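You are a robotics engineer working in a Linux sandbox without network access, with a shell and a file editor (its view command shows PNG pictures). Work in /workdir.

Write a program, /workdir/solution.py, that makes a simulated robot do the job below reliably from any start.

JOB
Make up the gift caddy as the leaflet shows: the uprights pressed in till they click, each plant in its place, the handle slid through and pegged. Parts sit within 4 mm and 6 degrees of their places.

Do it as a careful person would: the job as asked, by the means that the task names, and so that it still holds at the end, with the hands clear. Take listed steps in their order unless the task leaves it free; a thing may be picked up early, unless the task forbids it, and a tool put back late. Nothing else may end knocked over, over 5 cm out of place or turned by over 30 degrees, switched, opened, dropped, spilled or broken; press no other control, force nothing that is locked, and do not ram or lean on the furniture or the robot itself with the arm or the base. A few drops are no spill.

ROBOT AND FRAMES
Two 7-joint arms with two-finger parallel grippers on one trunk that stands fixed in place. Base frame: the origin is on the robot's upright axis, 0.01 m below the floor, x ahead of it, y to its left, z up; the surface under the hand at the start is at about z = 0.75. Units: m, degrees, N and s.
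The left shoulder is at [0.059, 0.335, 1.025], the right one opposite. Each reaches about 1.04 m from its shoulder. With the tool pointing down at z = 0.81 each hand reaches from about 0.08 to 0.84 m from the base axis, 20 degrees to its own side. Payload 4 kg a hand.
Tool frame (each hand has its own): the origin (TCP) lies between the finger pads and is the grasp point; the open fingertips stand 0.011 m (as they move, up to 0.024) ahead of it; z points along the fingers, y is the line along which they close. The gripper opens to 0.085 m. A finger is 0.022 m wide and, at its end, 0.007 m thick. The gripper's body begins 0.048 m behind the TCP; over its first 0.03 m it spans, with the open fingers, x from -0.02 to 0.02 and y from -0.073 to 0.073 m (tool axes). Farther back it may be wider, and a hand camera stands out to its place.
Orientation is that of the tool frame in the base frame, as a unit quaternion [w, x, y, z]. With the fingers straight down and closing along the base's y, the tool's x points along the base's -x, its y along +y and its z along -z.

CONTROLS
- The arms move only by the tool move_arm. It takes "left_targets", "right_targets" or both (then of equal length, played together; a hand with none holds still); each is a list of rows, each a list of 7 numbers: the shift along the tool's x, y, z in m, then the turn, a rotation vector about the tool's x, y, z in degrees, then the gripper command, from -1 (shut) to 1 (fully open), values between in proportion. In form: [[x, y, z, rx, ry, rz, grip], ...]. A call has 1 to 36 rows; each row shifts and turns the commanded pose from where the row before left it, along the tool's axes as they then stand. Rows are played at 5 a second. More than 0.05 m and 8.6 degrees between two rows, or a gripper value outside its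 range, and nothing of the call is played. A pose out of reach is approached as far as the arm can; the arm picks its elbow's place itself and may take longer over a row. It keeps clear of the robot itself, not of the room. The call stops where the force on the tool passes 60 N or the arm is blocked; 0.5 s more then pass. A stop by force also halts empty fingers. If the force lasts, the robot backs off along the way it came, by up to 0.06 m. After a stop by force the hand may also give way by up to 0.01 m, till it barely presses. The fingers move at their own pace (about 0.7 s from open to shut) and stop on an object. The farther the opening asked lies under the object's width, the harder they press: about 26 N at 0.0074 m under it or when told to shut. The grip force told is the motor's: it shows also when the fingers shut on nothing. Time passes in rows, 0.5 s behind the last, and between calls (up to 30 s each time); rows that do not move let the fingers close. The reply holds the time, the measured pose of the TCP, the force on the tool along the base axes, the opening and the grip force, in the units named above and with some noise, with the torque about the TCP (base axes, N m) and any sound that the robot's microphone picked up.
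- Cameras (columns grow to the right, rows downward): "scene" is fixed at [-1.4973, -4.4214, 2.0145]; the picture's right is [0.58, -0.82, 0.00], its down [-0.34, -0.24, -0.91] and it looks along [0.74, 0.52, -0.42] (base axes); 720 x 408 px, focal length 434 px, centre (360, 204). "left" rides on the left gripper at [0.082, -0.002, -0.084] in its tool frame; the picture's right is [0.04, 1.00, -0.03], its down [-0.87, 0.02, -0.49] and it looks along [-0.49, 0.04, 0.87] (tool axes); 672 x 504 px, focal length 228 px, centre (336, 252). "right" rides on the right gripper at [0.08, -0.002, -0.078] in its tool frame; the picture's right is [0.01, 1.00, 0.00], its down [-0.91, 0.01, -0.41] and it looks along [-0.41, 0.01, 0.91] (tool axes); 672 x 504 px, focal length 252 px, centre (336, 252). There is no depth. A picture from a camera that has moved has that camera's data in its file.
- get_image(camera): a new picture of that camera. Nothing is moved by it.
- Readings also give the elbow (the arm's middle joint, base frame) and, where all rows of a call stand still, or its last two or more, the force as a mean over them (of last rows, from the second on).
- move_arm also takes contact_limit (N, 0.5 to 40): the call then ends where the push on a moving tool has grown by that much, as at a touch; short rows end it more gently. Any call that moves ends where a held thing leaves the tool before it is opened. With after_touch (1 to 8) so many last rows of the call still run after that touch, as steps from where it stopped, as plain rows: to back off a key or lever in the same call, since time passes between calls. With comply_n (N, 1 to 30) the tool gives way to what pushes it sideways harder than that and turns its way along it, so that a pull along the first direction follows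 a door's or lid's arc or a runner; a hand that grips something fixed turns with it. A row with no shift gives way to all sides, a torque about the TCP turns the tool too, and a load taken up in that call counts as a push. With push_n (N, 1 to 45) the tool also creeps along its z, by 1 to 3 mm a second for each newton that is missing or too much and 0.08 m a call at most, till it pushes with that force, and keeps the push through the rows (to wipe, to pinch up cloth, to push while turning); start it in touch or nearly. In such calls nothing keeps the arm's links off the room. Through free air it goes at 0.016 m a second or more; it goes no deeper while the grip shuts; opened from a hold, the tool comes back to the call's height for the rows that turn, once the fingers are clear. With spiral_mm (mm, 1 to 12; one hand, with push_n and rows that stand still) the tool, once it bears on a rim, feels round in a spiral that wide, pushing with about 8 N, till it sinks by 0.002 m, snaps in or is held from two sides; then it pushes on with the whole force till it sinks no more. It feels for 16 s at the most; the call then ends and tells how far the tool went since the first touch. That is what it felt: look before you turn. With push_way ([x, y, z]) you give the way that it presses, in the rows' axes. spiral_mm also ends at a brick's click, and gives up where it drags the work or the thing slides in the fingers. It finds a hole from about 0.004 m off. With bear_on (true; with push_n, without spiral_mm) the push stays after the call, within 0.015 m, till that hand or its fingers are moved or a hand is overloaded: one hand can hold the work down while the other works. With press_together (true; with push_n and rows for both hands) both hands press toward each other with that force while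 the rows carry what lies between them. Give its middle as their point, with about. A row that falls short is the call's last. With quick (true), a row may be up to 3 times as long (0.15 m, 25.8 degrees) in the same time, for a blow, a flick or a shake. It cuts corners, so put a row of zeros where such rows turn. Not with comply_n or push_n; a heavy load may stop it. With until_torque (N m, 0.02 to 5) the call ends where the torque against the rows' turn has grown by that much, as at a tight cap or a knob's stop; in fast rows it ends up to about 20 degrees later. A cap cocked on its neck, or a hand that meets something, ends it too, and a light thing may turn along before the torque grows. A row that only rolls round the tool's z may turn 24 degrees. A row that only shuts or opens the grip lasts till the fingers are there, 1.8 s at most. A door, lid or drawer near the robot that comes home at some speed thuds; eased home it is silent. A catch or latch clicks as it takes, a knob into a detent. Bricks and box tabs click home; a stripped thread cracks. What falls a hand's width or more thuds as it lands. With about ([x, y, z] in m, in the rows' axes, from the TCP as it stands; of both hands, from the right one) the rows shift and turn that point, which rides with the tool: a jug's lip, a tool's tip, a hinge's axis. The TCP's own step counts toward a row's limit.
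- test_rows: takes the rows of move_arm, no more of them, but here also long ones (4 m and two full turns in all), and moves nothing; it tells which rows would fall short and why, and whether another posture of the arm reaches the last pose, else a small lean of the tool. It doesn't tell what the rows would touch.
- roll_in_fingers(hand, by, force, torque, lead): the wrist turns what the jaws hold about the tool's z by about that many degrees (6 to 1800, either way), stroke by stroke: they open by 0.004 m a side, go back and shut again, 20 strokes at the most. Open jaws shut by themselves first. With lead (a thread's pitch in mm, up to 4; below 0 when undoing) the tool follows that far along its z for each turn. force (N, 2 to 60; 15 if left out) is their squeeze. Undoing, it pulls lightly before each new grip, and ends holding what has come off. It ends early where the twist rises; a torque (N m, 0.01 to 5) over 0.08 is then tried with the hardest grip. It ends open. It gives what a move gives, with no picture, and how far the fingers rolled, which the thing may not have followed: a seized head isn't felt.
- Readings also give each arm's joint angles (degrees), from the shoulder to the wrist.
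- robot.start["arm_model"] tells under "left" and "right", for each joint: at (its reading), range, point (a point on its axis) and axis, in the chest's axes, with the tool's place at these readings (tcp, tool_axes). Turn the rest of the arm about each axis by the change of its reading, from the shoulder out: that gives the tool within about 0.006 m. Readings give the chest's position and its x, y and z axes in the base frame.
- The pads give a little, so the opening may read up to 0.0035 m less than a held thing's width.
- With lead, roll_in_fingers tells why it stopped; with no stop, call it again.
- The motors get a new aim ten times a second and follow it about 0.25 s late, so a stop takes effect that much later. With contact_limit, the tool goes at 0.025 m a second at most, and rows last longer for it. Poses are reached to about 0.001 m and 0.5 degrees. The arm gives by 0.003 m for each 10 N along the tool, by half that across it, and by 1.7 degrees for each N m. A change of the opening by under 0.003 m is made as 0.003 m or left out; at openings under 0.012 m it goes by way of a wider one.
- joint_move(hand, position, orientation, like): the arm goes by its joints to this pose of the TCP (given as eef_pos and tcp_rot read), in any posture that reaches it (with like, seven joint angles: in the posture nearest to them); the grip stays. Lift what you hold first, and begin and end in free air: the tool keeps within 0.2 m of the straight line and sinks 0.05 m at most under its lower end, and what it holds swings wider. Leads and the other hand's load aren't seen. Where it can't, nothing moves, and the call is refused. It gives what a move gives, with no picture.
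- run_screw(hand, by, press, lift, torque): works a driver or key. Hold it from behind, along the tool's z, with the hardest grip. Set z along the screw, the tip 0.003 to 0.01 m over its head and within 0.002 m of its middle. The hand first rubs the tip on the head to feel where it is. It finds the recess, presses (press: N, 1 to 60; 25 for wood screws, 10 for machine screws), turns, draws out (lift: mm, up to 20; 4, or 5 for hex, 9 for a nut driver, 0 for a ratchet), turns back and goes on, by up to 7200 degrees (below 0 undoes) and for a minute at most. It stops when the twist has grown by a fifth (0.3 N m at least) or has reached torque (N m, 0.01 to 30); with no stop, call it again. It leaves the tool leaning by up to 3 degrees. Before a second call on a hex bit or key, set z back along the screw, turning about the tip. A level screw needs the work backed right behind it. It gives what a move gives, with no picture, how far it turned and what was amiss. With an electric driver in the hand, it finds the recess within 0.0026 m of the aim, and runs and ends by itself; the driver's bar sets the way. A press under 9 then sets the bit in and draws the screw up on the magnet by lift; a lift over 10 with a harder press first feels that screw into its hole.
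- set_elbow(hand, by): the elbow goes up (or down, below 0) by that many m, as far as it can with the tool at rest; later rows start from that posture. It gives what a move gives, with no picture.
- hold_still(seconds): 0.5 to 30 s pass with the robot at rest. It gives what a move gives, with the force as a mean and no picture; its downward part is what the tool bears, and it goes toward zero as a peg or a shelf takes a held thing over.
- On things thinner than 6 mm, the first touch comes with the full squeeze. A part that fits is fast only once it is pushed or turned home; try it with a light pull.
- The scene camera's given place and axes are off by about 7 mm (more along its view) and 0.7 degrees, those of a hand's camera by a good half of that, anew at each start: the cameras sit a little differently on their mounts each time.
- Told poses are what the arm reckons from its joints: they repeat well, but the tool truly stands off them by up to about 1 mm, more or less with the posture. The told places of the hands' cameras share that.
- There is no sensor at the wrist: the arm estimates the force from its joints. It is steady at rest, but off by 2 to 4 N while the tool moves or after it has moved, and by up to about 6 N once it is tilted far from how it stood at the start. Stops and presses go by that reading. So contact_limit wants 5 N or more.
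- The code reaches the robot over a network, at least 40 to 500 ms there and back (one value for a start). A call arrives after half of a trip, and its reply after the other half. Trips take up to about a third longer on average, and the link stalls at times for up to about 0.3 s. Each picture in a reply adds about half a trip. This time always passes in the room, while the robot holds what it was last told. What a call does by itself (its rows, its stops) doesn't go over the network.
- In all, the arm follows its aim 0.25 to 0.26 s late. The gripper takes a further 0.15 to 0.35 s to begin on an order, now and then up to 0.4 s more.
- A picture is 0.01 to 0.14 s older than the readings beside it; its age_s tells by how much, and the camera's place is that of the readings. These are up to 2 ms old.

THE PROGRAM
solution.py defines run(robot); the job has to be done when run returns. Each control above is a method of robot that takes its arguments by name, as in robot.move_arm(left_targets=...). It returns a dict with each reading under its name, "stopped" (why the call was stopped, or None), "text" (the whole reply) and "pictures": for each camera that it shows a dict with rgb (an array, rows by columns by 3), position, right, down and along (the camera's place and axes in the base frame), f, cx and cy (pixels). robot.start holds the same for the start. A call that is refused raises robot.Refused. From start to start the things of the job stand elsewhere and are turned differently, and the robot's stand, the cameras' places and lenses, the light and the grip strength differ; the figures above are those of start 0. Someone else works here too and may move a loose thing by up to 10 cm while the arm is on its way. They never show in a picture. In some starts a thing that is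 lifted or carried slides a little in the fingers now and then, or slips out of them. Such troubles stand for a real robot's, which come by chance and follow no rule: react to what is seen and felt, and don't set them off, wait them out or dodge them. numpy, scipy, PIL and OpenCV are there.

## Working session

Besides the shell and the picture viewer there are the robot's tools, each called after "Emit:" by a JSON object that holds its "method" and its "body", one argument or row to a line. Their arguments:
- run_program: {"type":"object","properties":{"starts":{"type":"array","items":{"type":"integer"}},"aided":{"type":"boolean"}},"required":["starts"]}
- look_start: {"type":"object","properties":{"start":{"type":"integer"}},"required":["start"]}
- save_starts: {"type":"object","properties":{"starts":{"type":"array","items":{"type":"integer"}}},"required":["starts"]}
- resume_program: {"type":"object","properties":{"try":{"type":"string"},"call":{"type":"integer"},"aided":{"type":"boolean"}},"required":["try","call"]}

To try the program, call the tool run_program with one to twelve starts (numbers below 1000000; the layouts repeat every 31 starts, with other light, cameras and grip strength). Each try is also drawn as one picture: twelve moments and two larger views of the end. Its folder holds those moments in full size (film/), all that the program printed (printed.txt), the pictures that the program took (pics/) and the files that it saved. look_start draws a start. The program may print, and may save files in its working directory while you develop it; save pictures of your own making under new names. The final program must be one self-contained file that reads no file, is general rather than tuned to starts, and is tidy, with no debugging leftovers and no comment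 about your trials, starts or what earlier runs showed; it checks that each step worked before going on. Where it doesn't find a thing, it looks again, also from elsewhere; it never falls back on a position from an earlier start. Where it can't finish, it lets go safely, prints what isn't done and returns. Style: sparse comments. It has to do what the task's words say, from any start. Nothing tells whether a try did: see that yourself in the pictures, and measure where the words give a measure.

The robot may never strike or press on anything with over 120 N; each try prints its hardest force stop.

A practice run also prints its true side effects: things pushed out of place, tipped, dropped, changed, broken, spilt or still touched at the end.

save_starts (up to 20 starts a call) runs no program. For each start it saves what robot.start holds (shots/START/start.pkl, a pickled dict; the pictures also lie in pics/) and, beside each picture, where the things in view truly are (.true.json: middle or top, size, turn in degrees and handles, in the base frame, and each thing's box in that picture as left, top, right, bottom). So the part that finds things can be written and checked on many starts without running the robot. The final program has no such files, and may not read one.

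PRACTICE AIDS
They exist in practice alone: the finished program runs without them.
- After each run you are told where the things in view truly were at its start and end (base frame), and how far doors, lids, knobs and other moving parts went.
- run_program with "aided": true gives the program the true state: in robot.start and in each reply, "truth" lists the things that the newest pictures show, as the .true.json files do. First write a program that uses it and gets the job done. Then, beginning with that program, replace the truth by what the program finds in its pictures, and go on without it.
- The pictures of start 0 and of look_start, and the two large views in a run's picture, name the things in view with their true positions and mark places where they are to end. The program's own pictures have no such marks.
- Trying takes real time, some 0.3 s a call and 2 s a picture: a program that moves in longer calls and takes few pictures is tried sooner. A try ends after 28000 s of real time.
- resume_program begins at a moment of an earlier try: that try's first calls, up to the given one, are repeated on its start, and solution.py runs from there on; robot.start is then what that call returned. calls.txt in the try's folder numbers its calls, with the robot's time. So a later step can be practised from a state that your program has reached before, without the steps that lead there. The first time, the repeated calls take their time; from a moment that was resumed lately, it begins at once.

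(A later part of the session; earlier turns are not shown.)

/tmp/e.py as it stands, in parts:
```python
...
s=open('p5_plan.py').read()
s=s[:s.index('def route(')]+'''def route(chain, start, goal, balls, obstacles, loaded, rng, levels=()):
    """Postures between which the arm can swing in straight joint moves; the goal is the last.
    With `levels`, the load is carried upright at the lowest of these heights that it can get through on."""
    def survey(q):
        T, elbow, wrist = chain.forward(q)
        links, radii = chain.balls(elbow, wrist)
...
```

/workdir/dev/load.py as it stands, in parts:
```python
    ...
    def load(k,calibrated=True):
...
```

View /workdir/runs/048_start109/film.png

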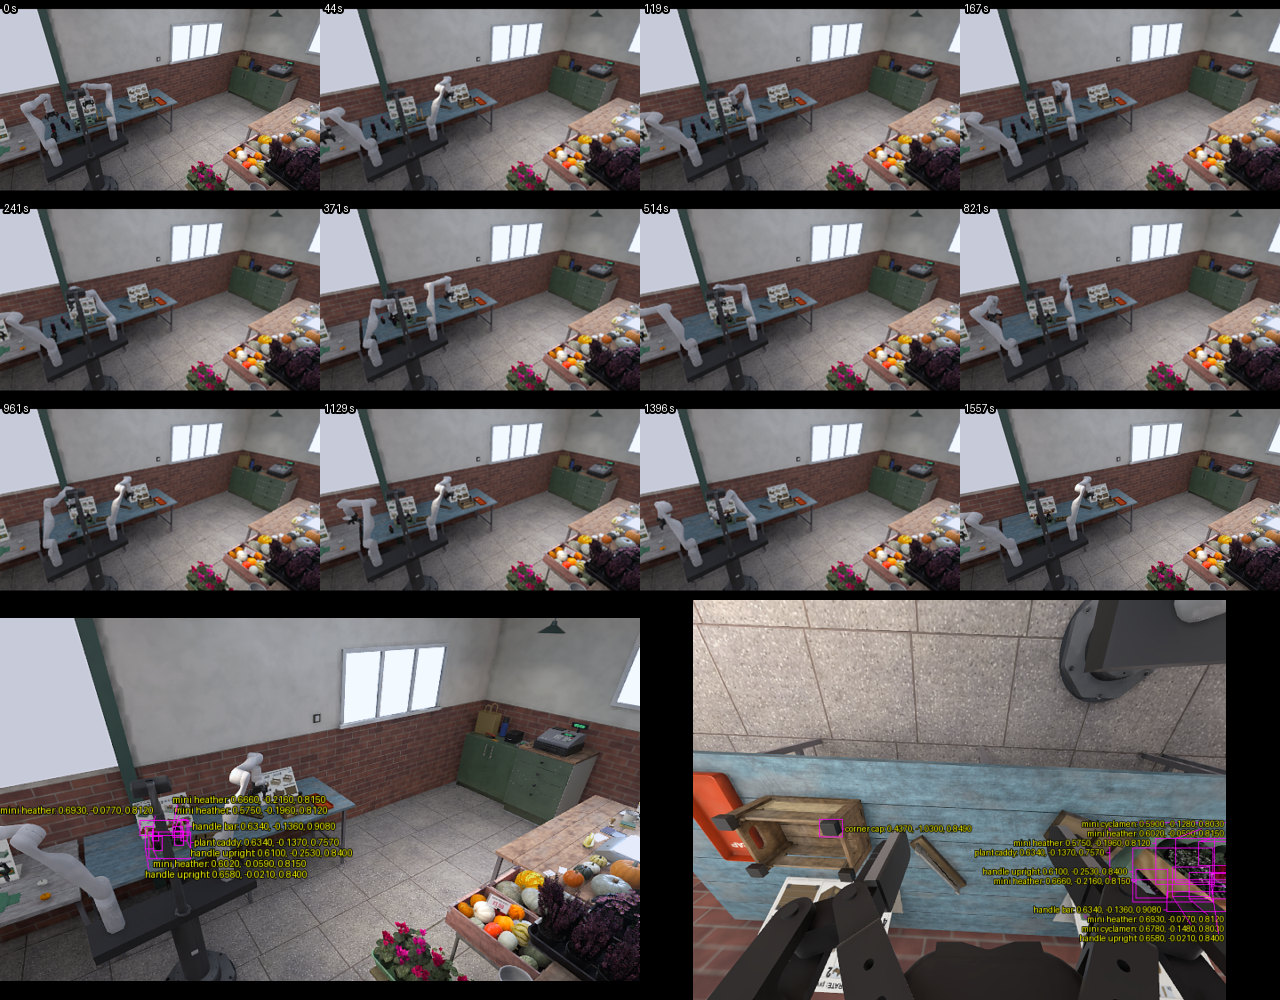

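```bash
cd /workdir/runs/048_start109; ls; ls film; ls pics | tail -6; cat printed.txt
```

```text
calls.txt
film
film.png
pics
printed.txt
solution.py
00_0s.png
01_44s.png
02_119s.png
03_167s.png
04_241s.png
05_371s.png
06_514s.png
07_821s.png
08_961s.png
09_1129s.png
10_1396s.png
11_1557s.png
861_left.json
861_left.png
864_left.json
864_left.png
867_left.json
867_left.png
Setback: the red cyclamen slipped out of the fingers
Setback: the red cyclamen can't be made out in the fingers
Setback: the red cyclamen can't be made out in the fingers
The gift caddy is made up.
```

```bash
cd /workdir/runs/048_start109; ls pics/*.png | wc -l; ls pics/*.png | tail -14 | tr '\n' ' '; cat pics/867_left.json; tail -5 calls.txt | cut -c1-200
```

```text
157
pics/822_right.png pics/829_right.png pics/832_right.png pics/835_right.png pics/838_right.png pics/841_right.png pics/844_right.png pics/847_right.png pics/852_left.png pics/855_left.png pics/858_left.png pics/861_left.png pics/864_left.png pics/867_left.png {"position": [0.3308, 0.063, 1.1241], "right": [-0.3729, 0.9277, -0.0173], "down": [0.5999, 0.2552, 0.7583], "along": [0.7079, 0.2724, -0.6516], "f": 249.3, "cx": 336.0, "cy": 252.0, "age_s": 0.036}806 1538.0 s joint_move
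807 1538.8 s move_arm
808 1538.9 s get_image
809 1555.3 s joint_move
810 1557.3 s joint_move
```

```bash
cd /workdir/dev && cat > endview.py <<'E'
import sys, glob, json, re, cv2, numpy as np
# endview.py RUN:x,y,z ...  -> /tmp/e.png (two rectified close-ups of the caddy from the last survey)
tiles=[]
for arg in sys.argv[1:]:
    run,c=arg.split(':'); c=np.array(eval(c))+(0,0,0.075)
    P=sorted(glob.glob(f'/workdir/runs/{run}/pics/*.png'),key=lambda p:int(re.findall(r'(\d+)_\w+\.png',p)[0]))[-13:]
    for p in (P[0],P[-2]):
        j=json.load(open(p[:-3]+'json')); im=cv2.imread(p); e=np.array(j['position'])
        R=np.array([j['right'],j['down'],j['along']]); K=np.array([[j['f'],0,j['cx']],[0,j['f'],j['cy']],[0,0,1]])
        z=(c-e)/np.linalg.norm(c-e); x=np.cross(z,(0,0,1)); x/=np.linalg.norm(x); V=np.array([x,np.cross(z,x),z])
        f=np.linalg.norm(c-e)*820; K2=np.array([[f,0,165],[0,f,150],[0,0,1]])
        t=cv2.warpPerspective(im,K2@V@R.T@np.linalg.inv(K),(330,280),flags=cv2.INTER_CUBIC)
        cv2.putText(t,run,(3,14),0,0.5,(0,255,255),1); tiles.append(t)
while len(tiles)%4: tiles.append(tiles[0]*0)
cv2.imwrite('/tmp/e.png',np.vstack([np.hstack(tiles[i:i+4]) for i in range(0,len(tiles),4)]))
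E
python endview.py 048_start109:0.634,-0.137,0.757 048_start110:0.639,-0.117,0.75
```

```text
(no output)
```

View /tmp/e.png

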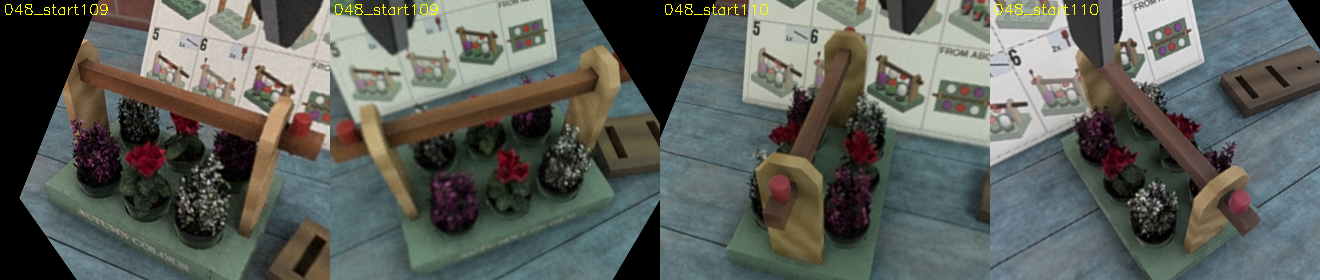

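Emit:
{"method": "run_program", "body": {
  "starts": [20,21,22,23,24,25,26,27,28,29,30]
}}

```text
start 20: the program ran to its end; ended at 1891 s after 1015 calls; force stops 0; side effects: none; picture: runs/049_start20/film.png
truly, at the start (base frame, m): plant caddy middle [0.693, -0.198, 0.772], turned -167.0 degrees; mini heather middle [0.762, 0.195, 0.825], turned -24.0 degrees; mini cyclamen middle [0.653, 0.261, 0.813], turned -44.0 degrees; mini heather middle [0.555, 0.225, 0.822], turned 81.0 degrees; mini heather middle [0.61, 0.149, 0.822], turned -85.0 degrees; mini cyclamen middle [0.765, 0.021, 0.813], turned -122.0 degrees; mini heather middle [0.678, 0.005, 0.825], turned -21.0 degrees; handle peg middle [0.804, -0.435, 0.773], turned -4.0 degrees; handle peg middle [0.574, -0.461, 0.773], turned 23.0 degrees; handle bar middle [0.518, -0.092, 0.761], turned 86.0 degrees; handle upright middle [0.699, -0.412, 0.856], turned 69.0 degrees; handle upright middle [0.673, -0.478, 0.856], turned 69.0 degrees; baby pumpkin middle [0.622, 0.633, 0.769], turned 45.0 degrees; parts holder middle [0.669, -0.488, 0.764], turned -111.0 degrees
truly, at the end (base frame, m): plant caddy middle [0.693, -0.198, 0.772], turned -167.0 degrees; mini heather middle [0.756, -0.135, 0.832], turned -39.0 degrees; mini cyclamen middle [0.682, -0.15, 0.82], turned -73.0 degrees; mini heather middle [0.611, -0.166, 0.829], turned -40.0 degrees; mini heather middle [0.775, -0.228, 0.829], turned -118.0 degrees; mini cyclamen middle [0.704, -0.243, 0.82], turned -131.0 degrees; mini heather middle [0.633, -0.26, 0.832], turned 50.0 degrees; handle peg middle [0.834, -0.167, 0.933], turned 38.0 degrees; handle peg middle [0.552, -0.228, 0.933], turned 50.0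 degrees; handle bar middle [0.693, -0.198, 0.928], turned -168.0 degrees; handle upright middle [0.812, -0.171, 0.858], turned 13.0 degrees; handle upright middle [0.573, -0.225, 0.858], turned 13.0 degrees
truly, parts that move: card punnet right inner wall turns from 90 (shut) to 0 (open) degrees: -0 at the start, -0 to -0 on the way, -0 at the end; card punnet right front ear turns from 90 (shut) to 0 (open) degrees: 0 at the start, 0 to 0 on the way, 0 at the end; card punnet right wall top turns from 90 (shut) to 0 (open) degrees: -0 at the start, -0 to -0 on the way, -0 at the end; card punnet right outer wall turns from 90 (shut) to 0 (open) degrees: 0 at the start, 0 to 0 on the way, 0 at the end
Setback: the purple heather slipped out of the fingers
Setback: the purple heather slipped out of the fingers
Setback: no way for the left hand
Setback: no way for the left hand
Setback: no way for the left hand
Setback: the handle has turned in the fingers
Setback: no way for the left hand
Setback: no way for the left hand
The gift caddy is made up.

start 21: the program ran to its end; ended at 945 s after 533 calls; force stops 0; side effects: none; picture: runs/049_start21/film.png
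truly, at the start (base frame, m): plant caddy middle [0.584, -0.165, 0.764], turned 112.0 degrees; mini heather middle [0.581, 0.168, 0.814], turned -169.0 degrees; mini cyclamen middle [0.415, 0.059, 0.803], turned 23.0 degrees; mini heather middle [0.585, 0.069, 0.811], turned 5.0 degrees; mini heather middle [0.548, 0.284, 0.811], turned -98.0 degrees; mini cyclamen middle [0.686, 0.136, 0.803], turned -132.0 degrees; mini heather middle [0.465, 0.141, 0.814], turned -73.0 degrees; handle peg middle [0.664, -0.475, 0.766], turned 132.0 degrees; handle peg middle [0.588, -0.59, 0.766], turned 81.0 degrees; handle bar middle [0.41, -0.173, 0.754], turned -83.0 degrees; handle upright middle [0.574, -0.358, 0.843], turned 92.0 degrees; handle upright middle [0.577, -0.424, 0.843], turned 92.0 degrees; parts holder middle [0.577, -0.434, 0.757], turned -88.0 degrees
truly, at the end (base frame, m): plant caddy middle [0.584, -0.165, 0.764], turned 112.0 degrees; mini heather middle [0.517, -0.119, 0.82], turned -159.0 degrees; mini cyclamen middle [0.626, -0.15, 0.809], turned -14.0 degrees; mini heather middle [0.601, -0.084, 0.818], turned 11.0 degrees; mini heather middle [0.567, -0.247, 0.818], turned 164.0 degrees; mini cyclamen middle [0.543, -0.182, 0.809], turned -156.0 degrees; mini heather middle [0.651, -0.214, 0.82], turned -112.0 degrees; handle peg middle [0.534, -0.042, 0.915], turned -131.0 degrees; handle bar middle [0.584, -0.167, 0.91], turned -68.0 degrees; handle upright middle [0.626, -0.272, 0.845], turned 112.0 degrees; handle upright middle [0.542, -0.059, 0.845], turned 112.0 degrees; baby pumpkin middle [0.426, 0.661, 0.763], turned 115.0 degrees; card punnet right front ear middle [0.432, 0.796, 0.745], turned to 0.0 degrees (shut 90.0, open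 0.0); card punnet right inner wall middle [0.515, 0.735, 0.745], turned to -0.0 degrees (shut 90.0, open 0.0); card punnet right wall top middle [0.513, 0.764, 0.745], turned to -0.0 degrees (shut 90.0, open 0.0); card punnet right outer wall middle [0.512, 0.794, 0.745], turned to 0.0 degrees (shut 90.0, open 0.0)
truly, parts that move: card punnet right inner wall turns from 90 (shut) to 0 (open) degrees: -0 at the start, -0 to -0 on the way, -0 at the end; card punnet right front ear turns from 90 (shut) to 0 (open) degrees: 0 at the start, 0 to 0 on the way, 0 at the end; card punnet right outer wall turns from 90 (shut) to 0 (open) degrees: 0 at the start, 0 to 0 on the way, 0 at the end; card punnet right wall top turns from 90 (shut) to 0 (open) degrees: -0 at the start, -0 to -0 on the way, -0 at the end; card punnet right back ear turns from 90 (shut) to 0 (open) degrees: -0 at the start, -0 to -0 on the way, -0 at the end; card punnet front wall turns from 90 (shut) to 0 (open) degrees: -0 at the start, -0 to -0 on the way, -0 at the end
The gift caddy is made up.

start 22: the program ran to its end; ended at 1006 s after 502 calls; force stops 0; side effects: none; picture: runs/049_start22/film.png
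truly, at the start (base frame, m): plant caddy middle [0.576, -0.186, 0.762], turned -83.0 degrees; mini heather middle [0.439, 0.226, 0.81], turned -104.0 degrees; mini cyclamen middle [0.463, 0.038, 0.799], turned 122.0 degrees; mini heather middle [0.67, 0.029, 0.807], turned -134.0 degrees; mini heather middle [0.492, 0.104, 0.807], turned -72.0 degrees; mini cyclamen middle [0.563, 0.22, 0.799], turned 73.0 degrees; mini heather middle [0.591, 0.146, 0.81], turned 179.0 degrees; handle peg middle [0.495, -0.592, 0.763], turned -39.0 degrees; handle peg middle [0.409, -0.436, 0.763], turned 12.0 degrees; handle bar middle [0.432, -0.237, 0.752], turned 87.0 degrees; handle upright middle [0.572, -0.358, 0.837], turned 93.0 degrees; handle upright middle [0.575, -0.421, 0.837], turned 93.0 degrees; parts holder middle [0.576, -0.431, 0.755], turned -87.0 degrees; leaflet middle [0.842, -0.311, 0.879], turned -87.0 degrees
truly, at the end (base frame, m): plant caddy middle [0.576, -0.187, 0.762], turned -83.0 degrees; mini heather middle [0.627, -0.248, 0.816], turned 158.0 degrees; mini cyclamen middle [0.619, -0.181, 0.805], turned 98.0 degrees; mini heather middle [0.54, -0.258, 0.813], turned 173.0 degrees; mini heather middle [0.61, -0.116, 0.813], turned -35.0 degrees; mini cyclamen middle [0.533, -0.192, 0.805], turned 79.0 degrees; mini heather middle [0.525, -0.126, 0.816], turned -176.0 degrees; handle peg middle [0.56, -0.059, 0.906], turned 109.0 degrees; handle bar middle [0.576, -0.187, 0.902], turned 97.0 degrees; handle upright middle [0.589, -0.296, 0.84], turned 97.0 degrees; handle upright middle [0.564, -0.077, 0.84], turned 97.0 degrees; card punnet right front ear middle [0.402, 0.753, 0.744], turned to 0.0 degrees (shut 90.0, open 0.0); card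 punnet front wall middle [0.391, 0.876, 0.744], turned to -0.0 degrees (shut 90.0, open 0.0); card punnet right wall top middle [0.483, 0.723, 0.744], turned to -0.0 degrees (shut 90.0, open 0.0); card punnet right outer wall middle [0.481, 0.753, 0.744], turned to 0.0 degrees (shut 90.0, open 0.0); card punnet right inner wall middle [0.485, 0.694, 0.744], turned to -0.0 degrees (shut 90.0, open 0.0)
truly, parts that move: card punnet right inner wall turns from 90 (shut) to 0 (open) degrees: -0 at the start, -0 to -0 on the way, -0 at the end; card punnet right front ear turns from 90 (shut) to 0 (open) degrees: 0 at the start, 0 to 0 on the way, 0 at the end; card punnet front wall turns from 90 (shut) to 0 (open) degrees: -0 at the start, -0 to -0 on the way, -0 at the end; card punnet right outer wall turns from 90 (shut) to 0 (open) degrees: 0 at the start, 0 to 0 on the way, 0 at the end; card punnet right wall top turns from 90 (shut) to 0 (open) degrees: -0 at the start, -0 to -0 on the way, -0 at the end; card punnet right back ear turns from 90 (shut) to 0 (open) degrees: -0 at the start, -0 to -0 on the way, -0 at the end
The gift caddy is made up.

start 23: the program ran to its end; ended at 868 s after 487 calls; force stops 0; side effects: none; picture: runs/049_start23/film.png
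truly, at the start (base frame, m): plant caddy middle [0.629, -0.107, 0.753], turned -97.0 degrees; mini heather middle [0.549, 0.205, 0.805], turned 97.0 degrees; mini cyclamen middle [0.423, 0.117, 0.794], turned 172.0 degrees; mini heather middle [0.509, 0.096, 0.802], turned -103.0 degrees; mini heather middle [0.72, 0.237, 0.802], turned -81.0 degrees; mini cyclamen middle [0.582, 0.346, 0.794], turned 175.0 degrees; mini heather middle [0.622, 0.091, 0.805], turned 71.0 degrees; handle peg middle [0.497, -0.488, 0.754], turned -38.0 degrees; handle peg middle [0.511, -0.264, 0.754], turned -43.0 degrees; handle bar middle [0.434, -0.207, 0.742], turned -94.0 degrees; handle upright middle [0.587, -0.346, 0.836], turned 122.0 degrees; handle upright middle [0.623, -0.405, 0.836], turned 122.0 degrees; parts holder middle [0.629, -0.414, 0.745], turned -58.0 degrees
truly, at the end (base frame, m): plant caddy middle [0.629, -0.107, 0.753], turned -97.0 degrees; mini heather middle [0.668, -0.183, 0.812], turned 16.0 degrees; mini cyclamen middle [0.676, -0.113, 0.8], turned 136.0 degrees; mini heather middle [0.683, -0.04, 0.809], turned -151.0 degrees; mini heather middle [0.574, -0.174, 0.809], turned -120.0 degrees; mini cyclamen middle [0.583, -0.101, 0.8], turned 132.0 degrees; mini heather middle [0.591, -0.03, 0.812], turned 49.0 degrees; handle peg middle [0.612, -0.245, 0.911], turned -15.0 degrees; handle peg middle [0.646, 0.035, 0.911], turned -50.0 degrees; handle bar middle [0.629, -0.105, 0.906], turned -97.0 degrees; handle upright middle [0.644, 0.012, 0.838], turned 83.0 degrees; handle upright middle [0.615, -0.226, 0.838], turned 83.0 degrees; baby pumpkin middle [0.491, 0.748, 0.75], turned 60.0 degrees; corner cap middle [0.483, -1.004, 0.847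], turned -91.0 degrees
truly, parts that move: card punnet right inner wall turns from 90 (shut) to 0 (open) degrees: -0 at the start, -0 to -0 on the way, -0 at the end; card punnet right wall top turns from 90 (shut) to 0 (open) degrees: -0 at the start, -0 to -0 on the way, -0 at the end
The gift caddy is made up.

start 24: the program ran to its end; ended at 1398 s after 709 calls; force stops 0; side effects: none; picture: runs/049_start24/film.png
truly, at the start (base frame, m): plant caddy middle [0.649, -0.201, 0.749], turned 87.0 degrees; mini heather middle [0.687, 0.216, 0.796], turned -120.0 degrees; mini cyclamen middle [0.48, 0.106, 0.786], turned 47.0 degrees; mini heather middle [0.72, 0.025, 0.793], turned 179.0 degrees; mini heather middle [0.587, 0.182, 0.793], turned 179.0 degrees; mini cyclamen middle [0.568, 0.045, 0.786], turned -35.0 degrees; mini heather middle [0.516, 0.192, 0.796], turned -176.0 degrees; handle peg middle [0.784, -0.391, 0.751], turned 99.0 degrees; handle peg middle [0.479, -0.37, 0.751], turned -57.0 degrees; handle bar middle [0.475, -0.165, 0.74], turned -118.0 degrees; handle upright middle [0.563, -0.384, 0.823], turned 97.0 degrees; handle upright middle [0.57, -0.444, 0.823], turned 96.0 degrees; parts holder middle [0.571, -0.454, 0.743], turned -84.0 degrees
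truly, at the end (base frame, m): plant caddy middle [0.649, -0.202, 0.749], turned 87.0 degrees; mini heather middle [0.613, -0.135, 0.801], turned -104.0 degrees; mini cyclamen middle [0.607, -0.2, 0.791], turned -1.0 degrees; mini heather middle [0.693, -0.141, 0.799], turned -141.0 degrees; mini heather middle [0.605, -0.262, 0.799], turned 131.0 degrees; mini cyclamen middle [0.69, -0.205, 0.791], turned -69.0 degrees; mini heather middle [0.688, -0.268, 0.801], turned 76.0 degrees; handle peg middle [0.655, -0.076, 0.889], turned 16.0 degrees; handle bar middle [0.649, -0.201, 0.885], turned -93.0 degrees; handle upright middle [0.655, -0.096, 0.825], turned 87.0 degrees; handle upright middle [0.643, -0.308, 0.825], turned 87.0 degrees; corner cap middle [0.393, -1.053, 0.854], turned -97.0 degrees; baby pumpkin middle [0.538, 0.656, 0.749], turned 54.0 degrees
truly, parts that move: card punnet right front ear turns from 90 (shut) to 0 (open) degrees: 0 at the start, 0 to 0 on the way, 0 at the end; card punnet right inner wall turns from 90 (shut) to 0 (open) degrees: -0 at the start, -0 to -0 on the way, -0 at the end; card punnet right wall top turns from 90 (shut) to 0 (open) degrees: -0 at the start, -0 to -0 on the way, -0 at the end
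Setback: the handle slipped out of the fingers
Setback: the fingers didn't close on the peg
Setback: the peg: no way to take it
Setback: the peg: no way to take it
The gift caddy is made up.

start 25: the program ran to its end; ended at 1444 s after 739 calls; force stops 0; side effects: none; picture: runs/049_start25/film.png
truly, at the start (base frame, m): plant caddy middle [0.721, -0.22, 0.762], turned 99.0 degrees; mini heather middle [0.592, 0.166, 0.814], turned 179.0 degrees; mini cyclamen middle [0.6, 0.077, 0.802], turned -20.0 degrees; mini heather middle [0.586, -0.02, 0.811], turned 124.0 degrees; mini heather middle [0.766, 0.068, 0.811], turned -128.0 degrees; mini cyclamen middle [0.757, 0.173, 0.802], turned 150.0 degrees; mini heather middle [0.595, 0.253, 0.814], turned -64.0 degrees; handle peg middle [0.533, -0.571, 0.764], turned -172.0 degrees; handle peg middle [0.504, -0.315, 0.764], turned 83.0 degrees; handle bar middle [0.477, -0.151, 0.752], turned -96.0 degrees; handle upright middle [0.698, -0.438, 0.843], turned 88.0 degrees; handle upright middle [0.695, -0.506, 0.843], turned 88.0 degrees; parts holder middle [0.694, -0.517, 0.755], turned -92.0 degrees
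truly, at the end (base frame, m): plant caddy middle [0.721, -0.219, 0.762], turned 99.0 degrees; mini heather middle [0.777, -0.282, 0.82], turned 84.0 degrees; mini cyclamen middle [0.767, -0.21, 0.809], turned -56.0 degrees; mini heather middle [0.755, -0.143, 0.817], turned 104.0 degrees; mini heather middle [0.687, -0.298, 0.817], turned -179.0 degrees; mini cyclamen middle [0.675, -0.225, 0.809], turned 102.0 degrees; mini heather middle [0.665, -0.158, 0.82], turned -25.0 degrees; handle peg middle [0.698, -0.084, 0.918], turned -134.0 degrees; handle bar middle [0.72, -0.221, 0.913], turned -81.0 degrees; handle upright middle [0.74, -0.336, 0.846], turned 99.0 degrees; handle upright middle [0.702, -0.103, 0.846], turned 99.0 degrees
truly, parts that move: card punnet right inner wall turns from 90 (shut) to 0 (open) degrees: -0 at the start, -0 to -0 on the way, -0 at the end; card punnet right wall top turns from 90 (shut) to 0 (open) degrees: -0 at the start, -0 to -0 on the way, -0 at the end; card punnet right front ear turns from 90 (shut) to 0 (open) degrees: 0 at the start, 0 to 0 on the way, 0 at the end; card punnet right outer wall turns from 90 (shut) to 0 (open) degrees: 0 at the start, 0 to 0 on the way, 0 at the end
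Setback: the purple heather slipped out of the fingers
Setback: the peg slipped out of the fingers
The gift caddy is made up.

start 26: the program ran to its end; ended at 997 s after 530 calls; force stops 0; side effects: none; picture: runs/049_start26/film.png
truly, at the start (base frame, m): plant caddy middle [0.669, -0.233, 0.761], turned -96.0 degrees; mini heather middle [0.57, 0.067, 0.81], turned 70.0 degrees; mini cyclamen middle [0.487, -0.12, 0.8], turned -22.0 degrees; mini heather middle [0.654, 0.098, 0.807], turned -28.0 degrees; mini heather middle [0.646, 0.226, 0.807], turned 4.0 degrees; mini cyclamen middle [0.522, 0.233, 0.8], turned 23.0 degrees; mini heather middle [0.715, -0.036, 0.81], turned 135.0 degrees; handle peg middle [0.387, -0.419, 0.763], turned 166.0 degrees; handle peg middle [0.461, -0.269, 0.763], turned -38.0 degrees; handle bar middle [0.425, -0.184, 0.751], turned -88.0 degrees; handle upright middle [0.696, -0.497, 0.839], turned 30.0 degrees; handle upright middle [0.64, -0.529, 0.839], turned 30.0 degrees; parts holder middle [0.632, -0.534, 0.754], turned -150.0 degrees; leaflet middle [0.915, -0.264, 0.875], turned -97.0 degrees
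truly, at the end (base frame, m): plant caddy middle [0.668, -0.233, 0.761], turned -97.0 degrees; mini heather middle [0.705, -0.305, 0.816], turned 18.0 degrees; mini cyclamen middle [0.712, -0.237, 0.806], turned -74.0 degrees; mini heather middle [0.617, -0.295, 0.813], turned -96.0 degrees; mini heather middle [0.719, -0.17, 0.813], turned 12.0 degrees; mini cyclamen middle [0.623, -0.227, 0.806], turned -15.0 degrees; mini heather middle [0.633, -0.161, 0.816], turned 144.0 degrees; handle peg middle [0.683, -0.101, 0.909], turned -15.0 degrees; handle bar middle [0.668, -0.233, 0.905], turned -97.0 degrees; handle upright middle [0.681, -0.121, 0.841], turned 83.0 degrees; handle upright middle [0.656, -0.345, 0.841], turned 84.0 degrees; card punnet right front ear middle [0.531, 0.763, 0.743], turned to 0.0 degrees (shut 90.0, open 0.0)
truly, parts that move: card punnet right front ear turns from 90 (shut) to 0 (open) degrees: 0 at the start, 0 to 0 on the way, 0 at the end; card punnet right inner wall turns from 90 (shut) to 0 (open) degrees: -0 at the start, -0 to -0 on the way, -0 at the end; card punnet right wall top turns from 90 (shut) to 0 (open) degrees: -0 at the start, -0 to -0 on the way, -0 at the end
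The gift caddy is made up.

start 27: the program ran to its end; ended at 1319 s after 688 calls; force stops 0; side effects: none; picture: runs/049_start27/film.png
truly, at the start (base frame, m): plant caddy middle [0.708, -0.22, 0.769], turned 153.0 degrees; mini heather middle [0.677, 0.096, 0.819], turned -121.0 degrees; mini cyclamen middle [0.785, 0.195, 0.808], turned -79.0 degrees; mini heather middle [0.565, 0.114, 0.816], turned 101.0 degrees; mini heather middle [0.664, -0.027, 0.816], turned 79.0 degrees; mini cyclamen middle [0.623, 0.232, 0.808], turned 87.0 degrees; mini heather middle [0.543, 0.024, 0.819], turned 19.0 degrees; handle peg middle [0.865, -0.413, 0.77], turned 1.0 degrees; handle peg middle [0.52, -0.619, 0.77], turned -64.0 degrees; handle bar middle [0.515, -0.301, 0.758], turned -89.0 degrees; handle upright middle [0.647, -0.444, 0.848], turned 92.0 degrees; handle upright middle [0.649, -0.51, 0.848], turned 91.0 degrees; parts holder middle [0.649, -0.52, 0.761], turned -88.0 degrees
truly, at the end (base frame, m): plant caddy middle [0.709, -0.22, 0.769], turned 153.0 degrees; mini heather middle [0.792, -0.211, 0.825], turned -158.0 degrees; mini cyclamen middle [0.73, -0.181, 0.814], turned -70.0 degrees; mini heather middle [0.668, -0.148, 0.822], turned 134.0 degrees; mini heather middle [0.751, -0.292, 0.822], turned 43.0 degrees; mini cyclamen middle [0.69, -0.261, 0.814], turned 95.0 degrees; mini heather middle [0.627, -0.231, 0.825], turned 7.0 degrees; handle peg middle [0.588, -0.158, 0.921], turned 4.0 degrees; handle bar middle [0.709, -0.22, 0.916], turned -27.0 degrees; handle upright middle [0.813, -0.272, 0.851], turned 153.0 degrees; handle upright middle [0.606, -0.168, 0.851], turned 153.0 degrees
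truly, parts that move: card punnet right front ear turns from 90 (shut) to 0 (open) degrees: 0 at the start, 0 to 0 on the way, 0 at the end; card punnet right inner wall turns from 90 (shut) to 0 (open) degrees: -0 at the start, -0 to -0 on the way, -0 at the end; card punnet right wall top turns from 90 (shut) to 0 (open) degrees: -0 at the start, -0 to -0 on the way, -0 at the end; card punnet right outer wall turns from 90 (shut) to 0 (open) degrees: 0 at the start, 0 to 0 on the way, 0 at the end
Setback: the white heather slipped out of the fingers
The gift caddy is made up.

start 28: the program ran to its end; ended at 997 s after 555 calls; force stops 0; side effects: none; picture: runs/049_start28/film.png
truly, at the start (base frame, m): plant caddy middle [0.709, -0.258, 0.76], turned -96.0 degrees; mini heather middle [0.731, 0.008, 0.812], turned -3.0 degrees; mini cyclamen middle [0.498, 0.041, 0.801], turned -101.0 degrees; mini heather middle [0.585, -0.076, 0.809], turned -40.0 degrees; mini heather middle [0.514, 0.154, 0.809], turned -68.0 degrees; mini cyclamen middle [0.57, 0.021, 0.801], turned -58.0 degrees; mini heather middle [0.67, 0.13, 0.812], turned -20.0 degrees; handle peg middle [0.452, -0.353, 0.761], turned 159.0 degrees; handle peg middle [0.692, -0.729, 0.761], turned 11.0 degrees; handle bar middle [0.552, -0.303, 0.749], turned -87.0 degrees; handle upright middle [0.609, -0.495, 0.842], turned 113.0 degrees; handle upright middle [0.636, -0.559, 0.842], turned 113.0 degrees; parts holder middle [0.64, -0.568, 0.752], turned -67.0 degrees
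truly, at the end (base frame, m): plant caddy middle [0.699, -0.213, 0.76], turned -89.0 degrees; mini heather middle [0.747, -0.285, 0.818], turned -66.0 degrees; mini cyclamen middle [0.745, -0.211, 0.807], turned -115.0 degrees; mini heather middle [0.745, -0.139, 0.815], turned -70.0 degrees; mini heather middle [0.654, -0.285, 0.815], turned -138.0 degrees; mini cyclamen middle [0.652, -0.215, 0.807], turned -76.0 degrees; mini heather middle [0.651, -0.141, 0.818], turned -6.0 degrees; handle peg middle [0.452, -0.353, 0.761], turned 159.0 degrees; handle peg middle [0.692, -0.729, 0.761], turned 11.0 degrees; handle bar middle [0.489, -0.123, 0.749], turned -90.0 degrees; handle upright middle [0.702, -0.332, 0.846], turned 91.0 degrees; handle upright middle [0.696, -0.093, 0.844], turned 91.0 degrees
truly, parts that move: card punnet right front ear turns from 90 (shut) to 0 (open) degrees: 0 at the start, 0 to 0 on the way, 0 at the end; card punnet right inner wall turns from 90 (shut) to 0 (open) degrees: -0 at the start, -0 to -0 on the way, -0 at the end; card punnet right wall top turns from 90 (shut) to 0 (open) degrees: -0 at the start, -0 to -0 on the way, -0 at the end
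Setback: the handle: it can't be made out in the fingers
Setback: the caddy isn't where it was
Setback: the caddy isn't in sight
Setback: the caddy isn't in sight
Setback: the caddy isn't in sight
Setback: the caddy isn't in sight
Setback: the caddy isn't in sight
Setback: the caddy isn't in sight
Not in place: handle (step 5), peg (step 6), peg (step 6)

start 29: the program ran to its end; ended at 1199 s after 631 calls; force stops 0; side effects: none; picture: runs/049_start29/film.png
truly, at the start (base frame, m): plant caddy middle [0.602, 0.042, 0.761], turned -84.0 degrees; mini heather middle [0.668, 0.274, 0.81], turned 168.0 degrees; mini cyclamen middle [0.558, 0.326, 0.799], turned 62.0 degrees; mini heather middle [0.482, 0.37, 0.807], turned 163.0 degrees; mini heather middle [0.473, 0.268, 0.807], turned 12.0 degrees; mini cyclamen middle [0.564, 0.448, 0.799], turned -88.0 degrees; mini heather middle [0.386, 0.298, 0.81], turned -91.0 degrees; handle peg middle [0.756, -0.172, 0.763], turned 41.0 degrees; handle peg middle [0.457, -0.186, 0.763], turned 171.0 degrees; handle bar middle [0.468, -0.038, 0.751], turned 101.0 degrees; handle upright middle [0.634, -0.246, 0.838], turned 107.0 degrees; handle upright middle [0.653, -0.308, 0.838], turned 107.0 degrees
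truly, at the end (base frame, m): plant caddy middle [0.603, 0.042, 0.761], turned -84.0 degrees; mini heather middle [0.653, -0.02, 0.816], turned 137.0 degrees; mini cyclamen middle [0.558, 0.037, 0.805], turned 37.0 degrees; mini heather middle [0.637, 0.113, 0.813], turned 110.0 degrees; mini heather middle [0.567, -0.029, 0.813], turned -94.0 degrees; mini cyclamen middle [0.645, 0.047, 0.805], turned -82.0 degrees; mini heather middle [0.552, 0.105, 0.816], turned -100.0 degrees; handle peg middle [0.588, 0.173, 0.908], turned 17.0 degrees; handle peg middle [0.617, -0.088, 0.908], turned 161.0 degrees; handle bar middle [0.603, 0.042, 0.904], turned -84.0 degrees; handle upright middle [0.615, -0.069, 0.84], turned 96.0 degrees; handle upright middle [0.591, 0.153, 0.84], turned 96.0 degrees; baby pumpkin middle [0.397, 0.736, 0.76], turned 43.0 degrees; card punnet right inner wall middle [0.452, 0.885, 0.743], turned to -0.0 degrees (shut 90.0, open 0.0); baby pumpkin middle [0.565, 0.786, 0.762], turned -38.0 degrees
truly, parts that move: card punnet right inner wall turns from 90 (shut) to 0 (open) degrees: -0 at the start, -0 to -0 on the way, -0 at the end; card punnet right front ear turns from 90 (shut) to 0 (open) degrees: 0 at the start, 0 to 0 on the way, 0 at the end; card punnet right wall top turns from 90 (shut) to 0 (open) degrees: -0 at the start, -0 to -0 on the way, -0 at the end
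Setback: the purple heather slipped out of the fingers
Setback: the white heather slipped out of the fingers
The gift caddy is made up.

start 30: the program ran to its end; ended at 1126 s after 516 calls; force stops 0; side effects: none; picture: runs/049_start30/film.png
truly, at the start (base frame, m): plant caddy middle [0.576, -0.034, 0.75], turned -90.0 degrees; mini heather middle [0.64, 0.339, 0.8], turned 53.0 degrees; mini cyclamen middle [0.374, 0.164, 0.789], turned -2.0 degrees; mini heather middle [0.53, 0.148, 0.797], turned -48.0 degrees; mini heather middle [0.42, 0.416, 0.797], turned -143.0 degrees; mini cyclamen middle [0.433, 0.279, 0.789], turned -4.0 degrees; mini heather middle [0.521, 0.272, 0.8], turned -103.0 degrees; handle peg middle [0.647, -0.198, 0.752], turned -74.0 degrees; handle peg middle [0.427, -0.149, 0.752], turned -10.0 degrees; handle bar middle [0.462, 0.049, 0.74], turned -92.0 degrees; handle upright middle [0.521, -0.305, 0.829], turned 104.0 degrees; handle upright middle [0.536, -0.369, 0.829], turned -75.0 degrees; parts holder middle [0.539, -0.378, 0.743], turned -76.0 degrees; leaflet middle [0.902, 0.004, 0.859], turned -96.0 degrees
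truly, at the end (base frame, m): plant caddy middle [0.576, -0.034, 0.75], turned -90.0 degrees; mini heather middle [0.619, -0.102, 0.806], turned 52.0 degrees; mini cyclamen middle [0.619, -0.034, 0.795], turned -31.0 degrees; mini heather middle [0.622, 0.034, 0.803], turned -48.0 degrees; mini heather middle [0.529, -0.102, 0.803], turned 123.0 degrees; mini cyclamen middle [0.532, -0.035, 0.795], turned -64.0 degrees; mini heather middle [0.532, 0.034, 0.806], turned -150.0 degrees; handle peg middle [0.575, -0.168, 0.9], turned -90.0 degrees; handle peg middle [0.576, 0.1, 0.9], turned 20.0 degrees; handle bar middle [0.576, -0.034, 0.896], turned -90.0 degrees; handle upright middle [0.577, 0.079, 0.831], turned 90.0 degrees; handle upright middle [0.575, -0.148, 0.831], turned -90.0 degrees; corner cap middle [0.516, -0.945, 0.849], turned -87.0 degrees
truly, parts that move: card punnet right inner wall turns from 90 (shut) to 0 (open) degrees: -0 at the start, -0 to -0 on the way, -0 at the end; card punnet right front ear turns from 90 (shut) to 0 (open) degrees: 0 at the start, 0 to 0 on the way, 0 at the end
The gift caddy is made up.
```

```bash
cd /workdir/dev; python endview.py 049_start20:0.693,-0.198,0.772 049_start21:0.584,-0.165,0.764 049_start22:0.576,-0.187,0.762 049_start23:0.629,-0.107,0.753 049_start24:0.649,-0.202,0.749 049_start25:0.721,-0.219,0.762 049_start26:0.668,-0.233,0.761 049_start27:0.709,-0.22,0.769 049_start29:0.603,0.042,0.761 049_start30:0.576,-0.034,0.75 049_start28:0.699,-0.213,0.76; cd ../runs/049_start28; ls pics/*.png | sed 's/pics.//;s/.png//' | tr '\n' ' '; sed -n 225,300p calls.txt | cut -c1-100 | tr '\n' ';'
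```

```text
000_left 000_right 000_scene 008_right 012_right 016_right 020_right 023_right 027_right 031_right 036_left 040_left 044_left 048_left 052_left 055_left 062_right 065_right 076_right 087_right 091_right 100_right 103_right 107_right 116_right 127_right 130_right 138_right 142_right 145_right 163_right 174_right 178_right 182_right 197_right 208_right 212_right 216_right 232_right 235_right 240_left 245_left 257_right 265_right 268_right 284_right 287_right 291_left 296_left 307_right 313_right 316_right 334_right 337_right 341_left 346_left 358_right 365_right 368_right 383_right 394_right 398_right 401_right 416_left 419_left 420_right 426_left 435_left 438_left 441_left 452_left 455_left 456_right 462_left 470_left 474_left 482_left 485_left 488_left 491_left 495_left 498_left 502_left 505_left 508_left 511_left 515_left 518_left 522_left 525_left 528_left 531_left 535_left 538_left 542_left 545_left 548_left 551_left 554_left 557_left 562_left 565_left 568_left 571_left 574_left 577_left 582_left 585_left 588_left 591_left 594_left 597_left 225 376.0 s joint_move;226 379.7 s joint_move;227 381.9 s joint_move;228 385.4 s joint_move;229 390.5 s joint_move;230 391.3 s move_arm;231 391.4 s get_image;232 393.0 s move_arm;233 393.8 s move_arm;234 393.9 s get_image;235 394.8 s move_arm;236 398.4 s move_arm;237 399.8 s move_arm;238 401.0 s move_arm;239 402.6 s move_arm;240 403.6 s move_arm;241 404.4 s move_arm;242 405.4 s move_arm;243 406.2 s move_arm;244 407.6 s move_arm;245 410.0 s joint_move;246 411.8 s joint_move;247 413.3 s joint_move;248 414.1 s move_arm;249 414.2 s get_image;250 415.9 s move_arm;251 416.7 s move_arm;252 416.8 s get_image;253 422.2 s joint_move;254 427.0 s joint_move;255 427.8 s move_arm;256 427.9 s get_image;257 433.3 s joint_move;258 435.8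 s joint_move;259 436.6 s move_arm;260 436.8 s get_image;261 438.6 s move_arm;262 440.2 s move_arm;263 441.4 s move_arm;264 442.4 s move_arm;265 443.4 s move_arm;266 446.2 s move_arm;267 448.1 s move_arm;268 449.3 s move_arm;269 451.1 s move_arm;270 452.3 s move_arm;271 452.5 s get_image;272 456.1 s joint_move;273 458.6 s joint_move;274 463.9 s joint_move;275 464.6 s move_arm;276 464.8 s get_image;277 466.3 s move_arm;278 467.1 s move_arm;279 467.2 s get_image;280 468.1 s move_arm;281 471.6 s move_arm;282 473.0 s move_arm;283 474.9 s move_arm;284 475.9 s move_arm;285 476.7 s move_arm;286 477.7 s move_arm;287 478.5 s move_arm;288 479.9 s move_arm;289 480.9 s move_arm;290 482.4 s joint_move;291 483.9 s joint_move;292 486.4 s joint_move;293 488.0 s joint_move;294 489.6 s joint_move;295 490.4 s move_arm;296 490.6 s get_image;297 492.3 s move_arm;298 493.1 s move_arm;299 493.2 s get_image;300 497.1 s joint_move;
```

View /tmp/e.png

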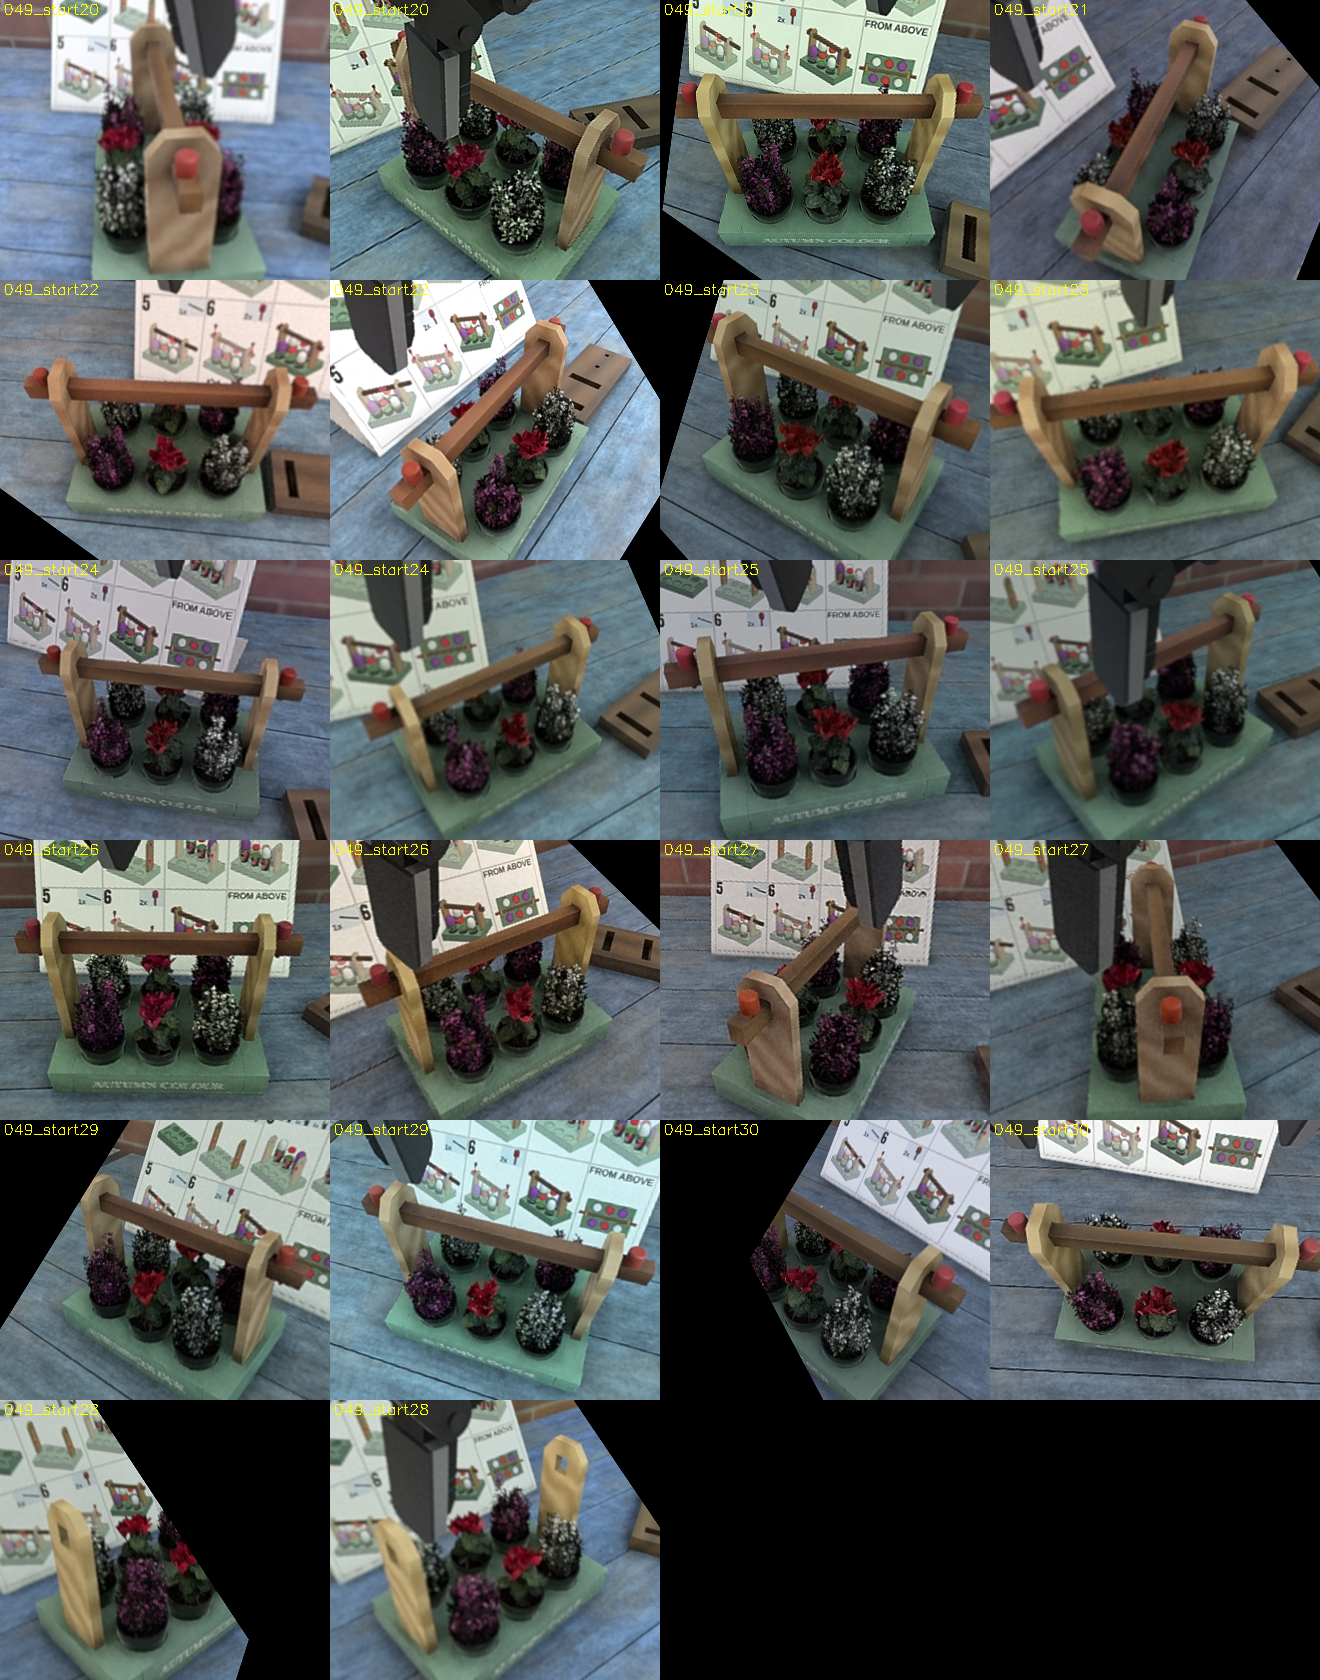

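```bash
cd /workdir/runs && python - <<'E'
import cv2, numpy as np, glob, re, json
P=sorted(glob.glob('049_start27/pics/*.png'),key=lambda p:int(re.findall(r'(\d+)_\w+\.png',p)[0]))
files=[P[-14]]+['049_start28/pics/%s.png'%n for n in '416_left 419_left 420_right 426_left 435_left 452_left 455_left 462_left 470_left 474_left 482_left'.split()]
T=[]
for f in files:
    t=cv2.resize(cv2.imread(f),(448,336),interpolation=cv2.INTER_AREA); cv2.putText(t,f[4:11]+' '+f.split('/')[-1],(3,14),0,0.5,(0,255,255),1); T.append(t)
cv2.imwrite('/tmp/m.png',np.vstack([np.hstack(T[i:i+3]) for i in range(0,12,3)]))
E
sed -n 372,452p 049_start28/calls.txt | sed 's/ s / /;s/move_arm/m/;s/joint_move/J/;s/get_image/IMG/' | tr '\n' ';'
```

```text
372 622.0 J;373 623.5 m;374 623.6 IMG;375 625.7 J;376 626.5 m;377 626.6 IMG;378 626.8 IMG;379 629.5 m;380 630.7 m;381 631.7 m;382 632.7 m;383 634.8 m;384 634.9 IMG;385 636.6 J;386 639.6 J;387 643.8 J;388 648.2 m;389 652.0 J;390 656.2 J;391 657.0 m;392 657.1 IMG;393 660.1 J;394 660.9 m;395 661.0 IMG;396 663.2 m;397 665.2 m;398 665.3 IMG;399 668.9 m;400 672.2 J;401 675.5 J;402 676.5 J;403 677.4 m;404 681.0 J;405 684.6 J;406 687.2 J;407 688.0 m;408 688.1 IMG;409 690.2 J;410 691.0 m;411 691.1 IMG;412 691.4 IMG;413 693.8 m;414 695.0 m;415 696.0 m;416 697.0 m;417 698.5 m;418 698.6 IMG;419 701.0 J;420 704.1 J;421 708.2 J;422 712.6 m;423 717.6 J;424 720.6 J;425 721.4 m;426 721.5 IMG;427 724.8 J;428 725.6 m;429 725.7 IMG;430 729.0 m;431 730.1 J;432 731.6 J;433 733.7 J;434 736.4 J;435 743.4 J;436 744.2 m;437 744.3 IMG;438 749.9 J;439 750.6 m;440 750.8 IMG;441 754.8 J;442 755.6 m;443 755.8 IMG;444 761.1 J;445 761.9 m;446 762.0 IMG;447 765.2 J;448 766.0 m;449 766.1 IMG;450 770.5 J;451 771.3 m;452 771.4 IMG;
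```

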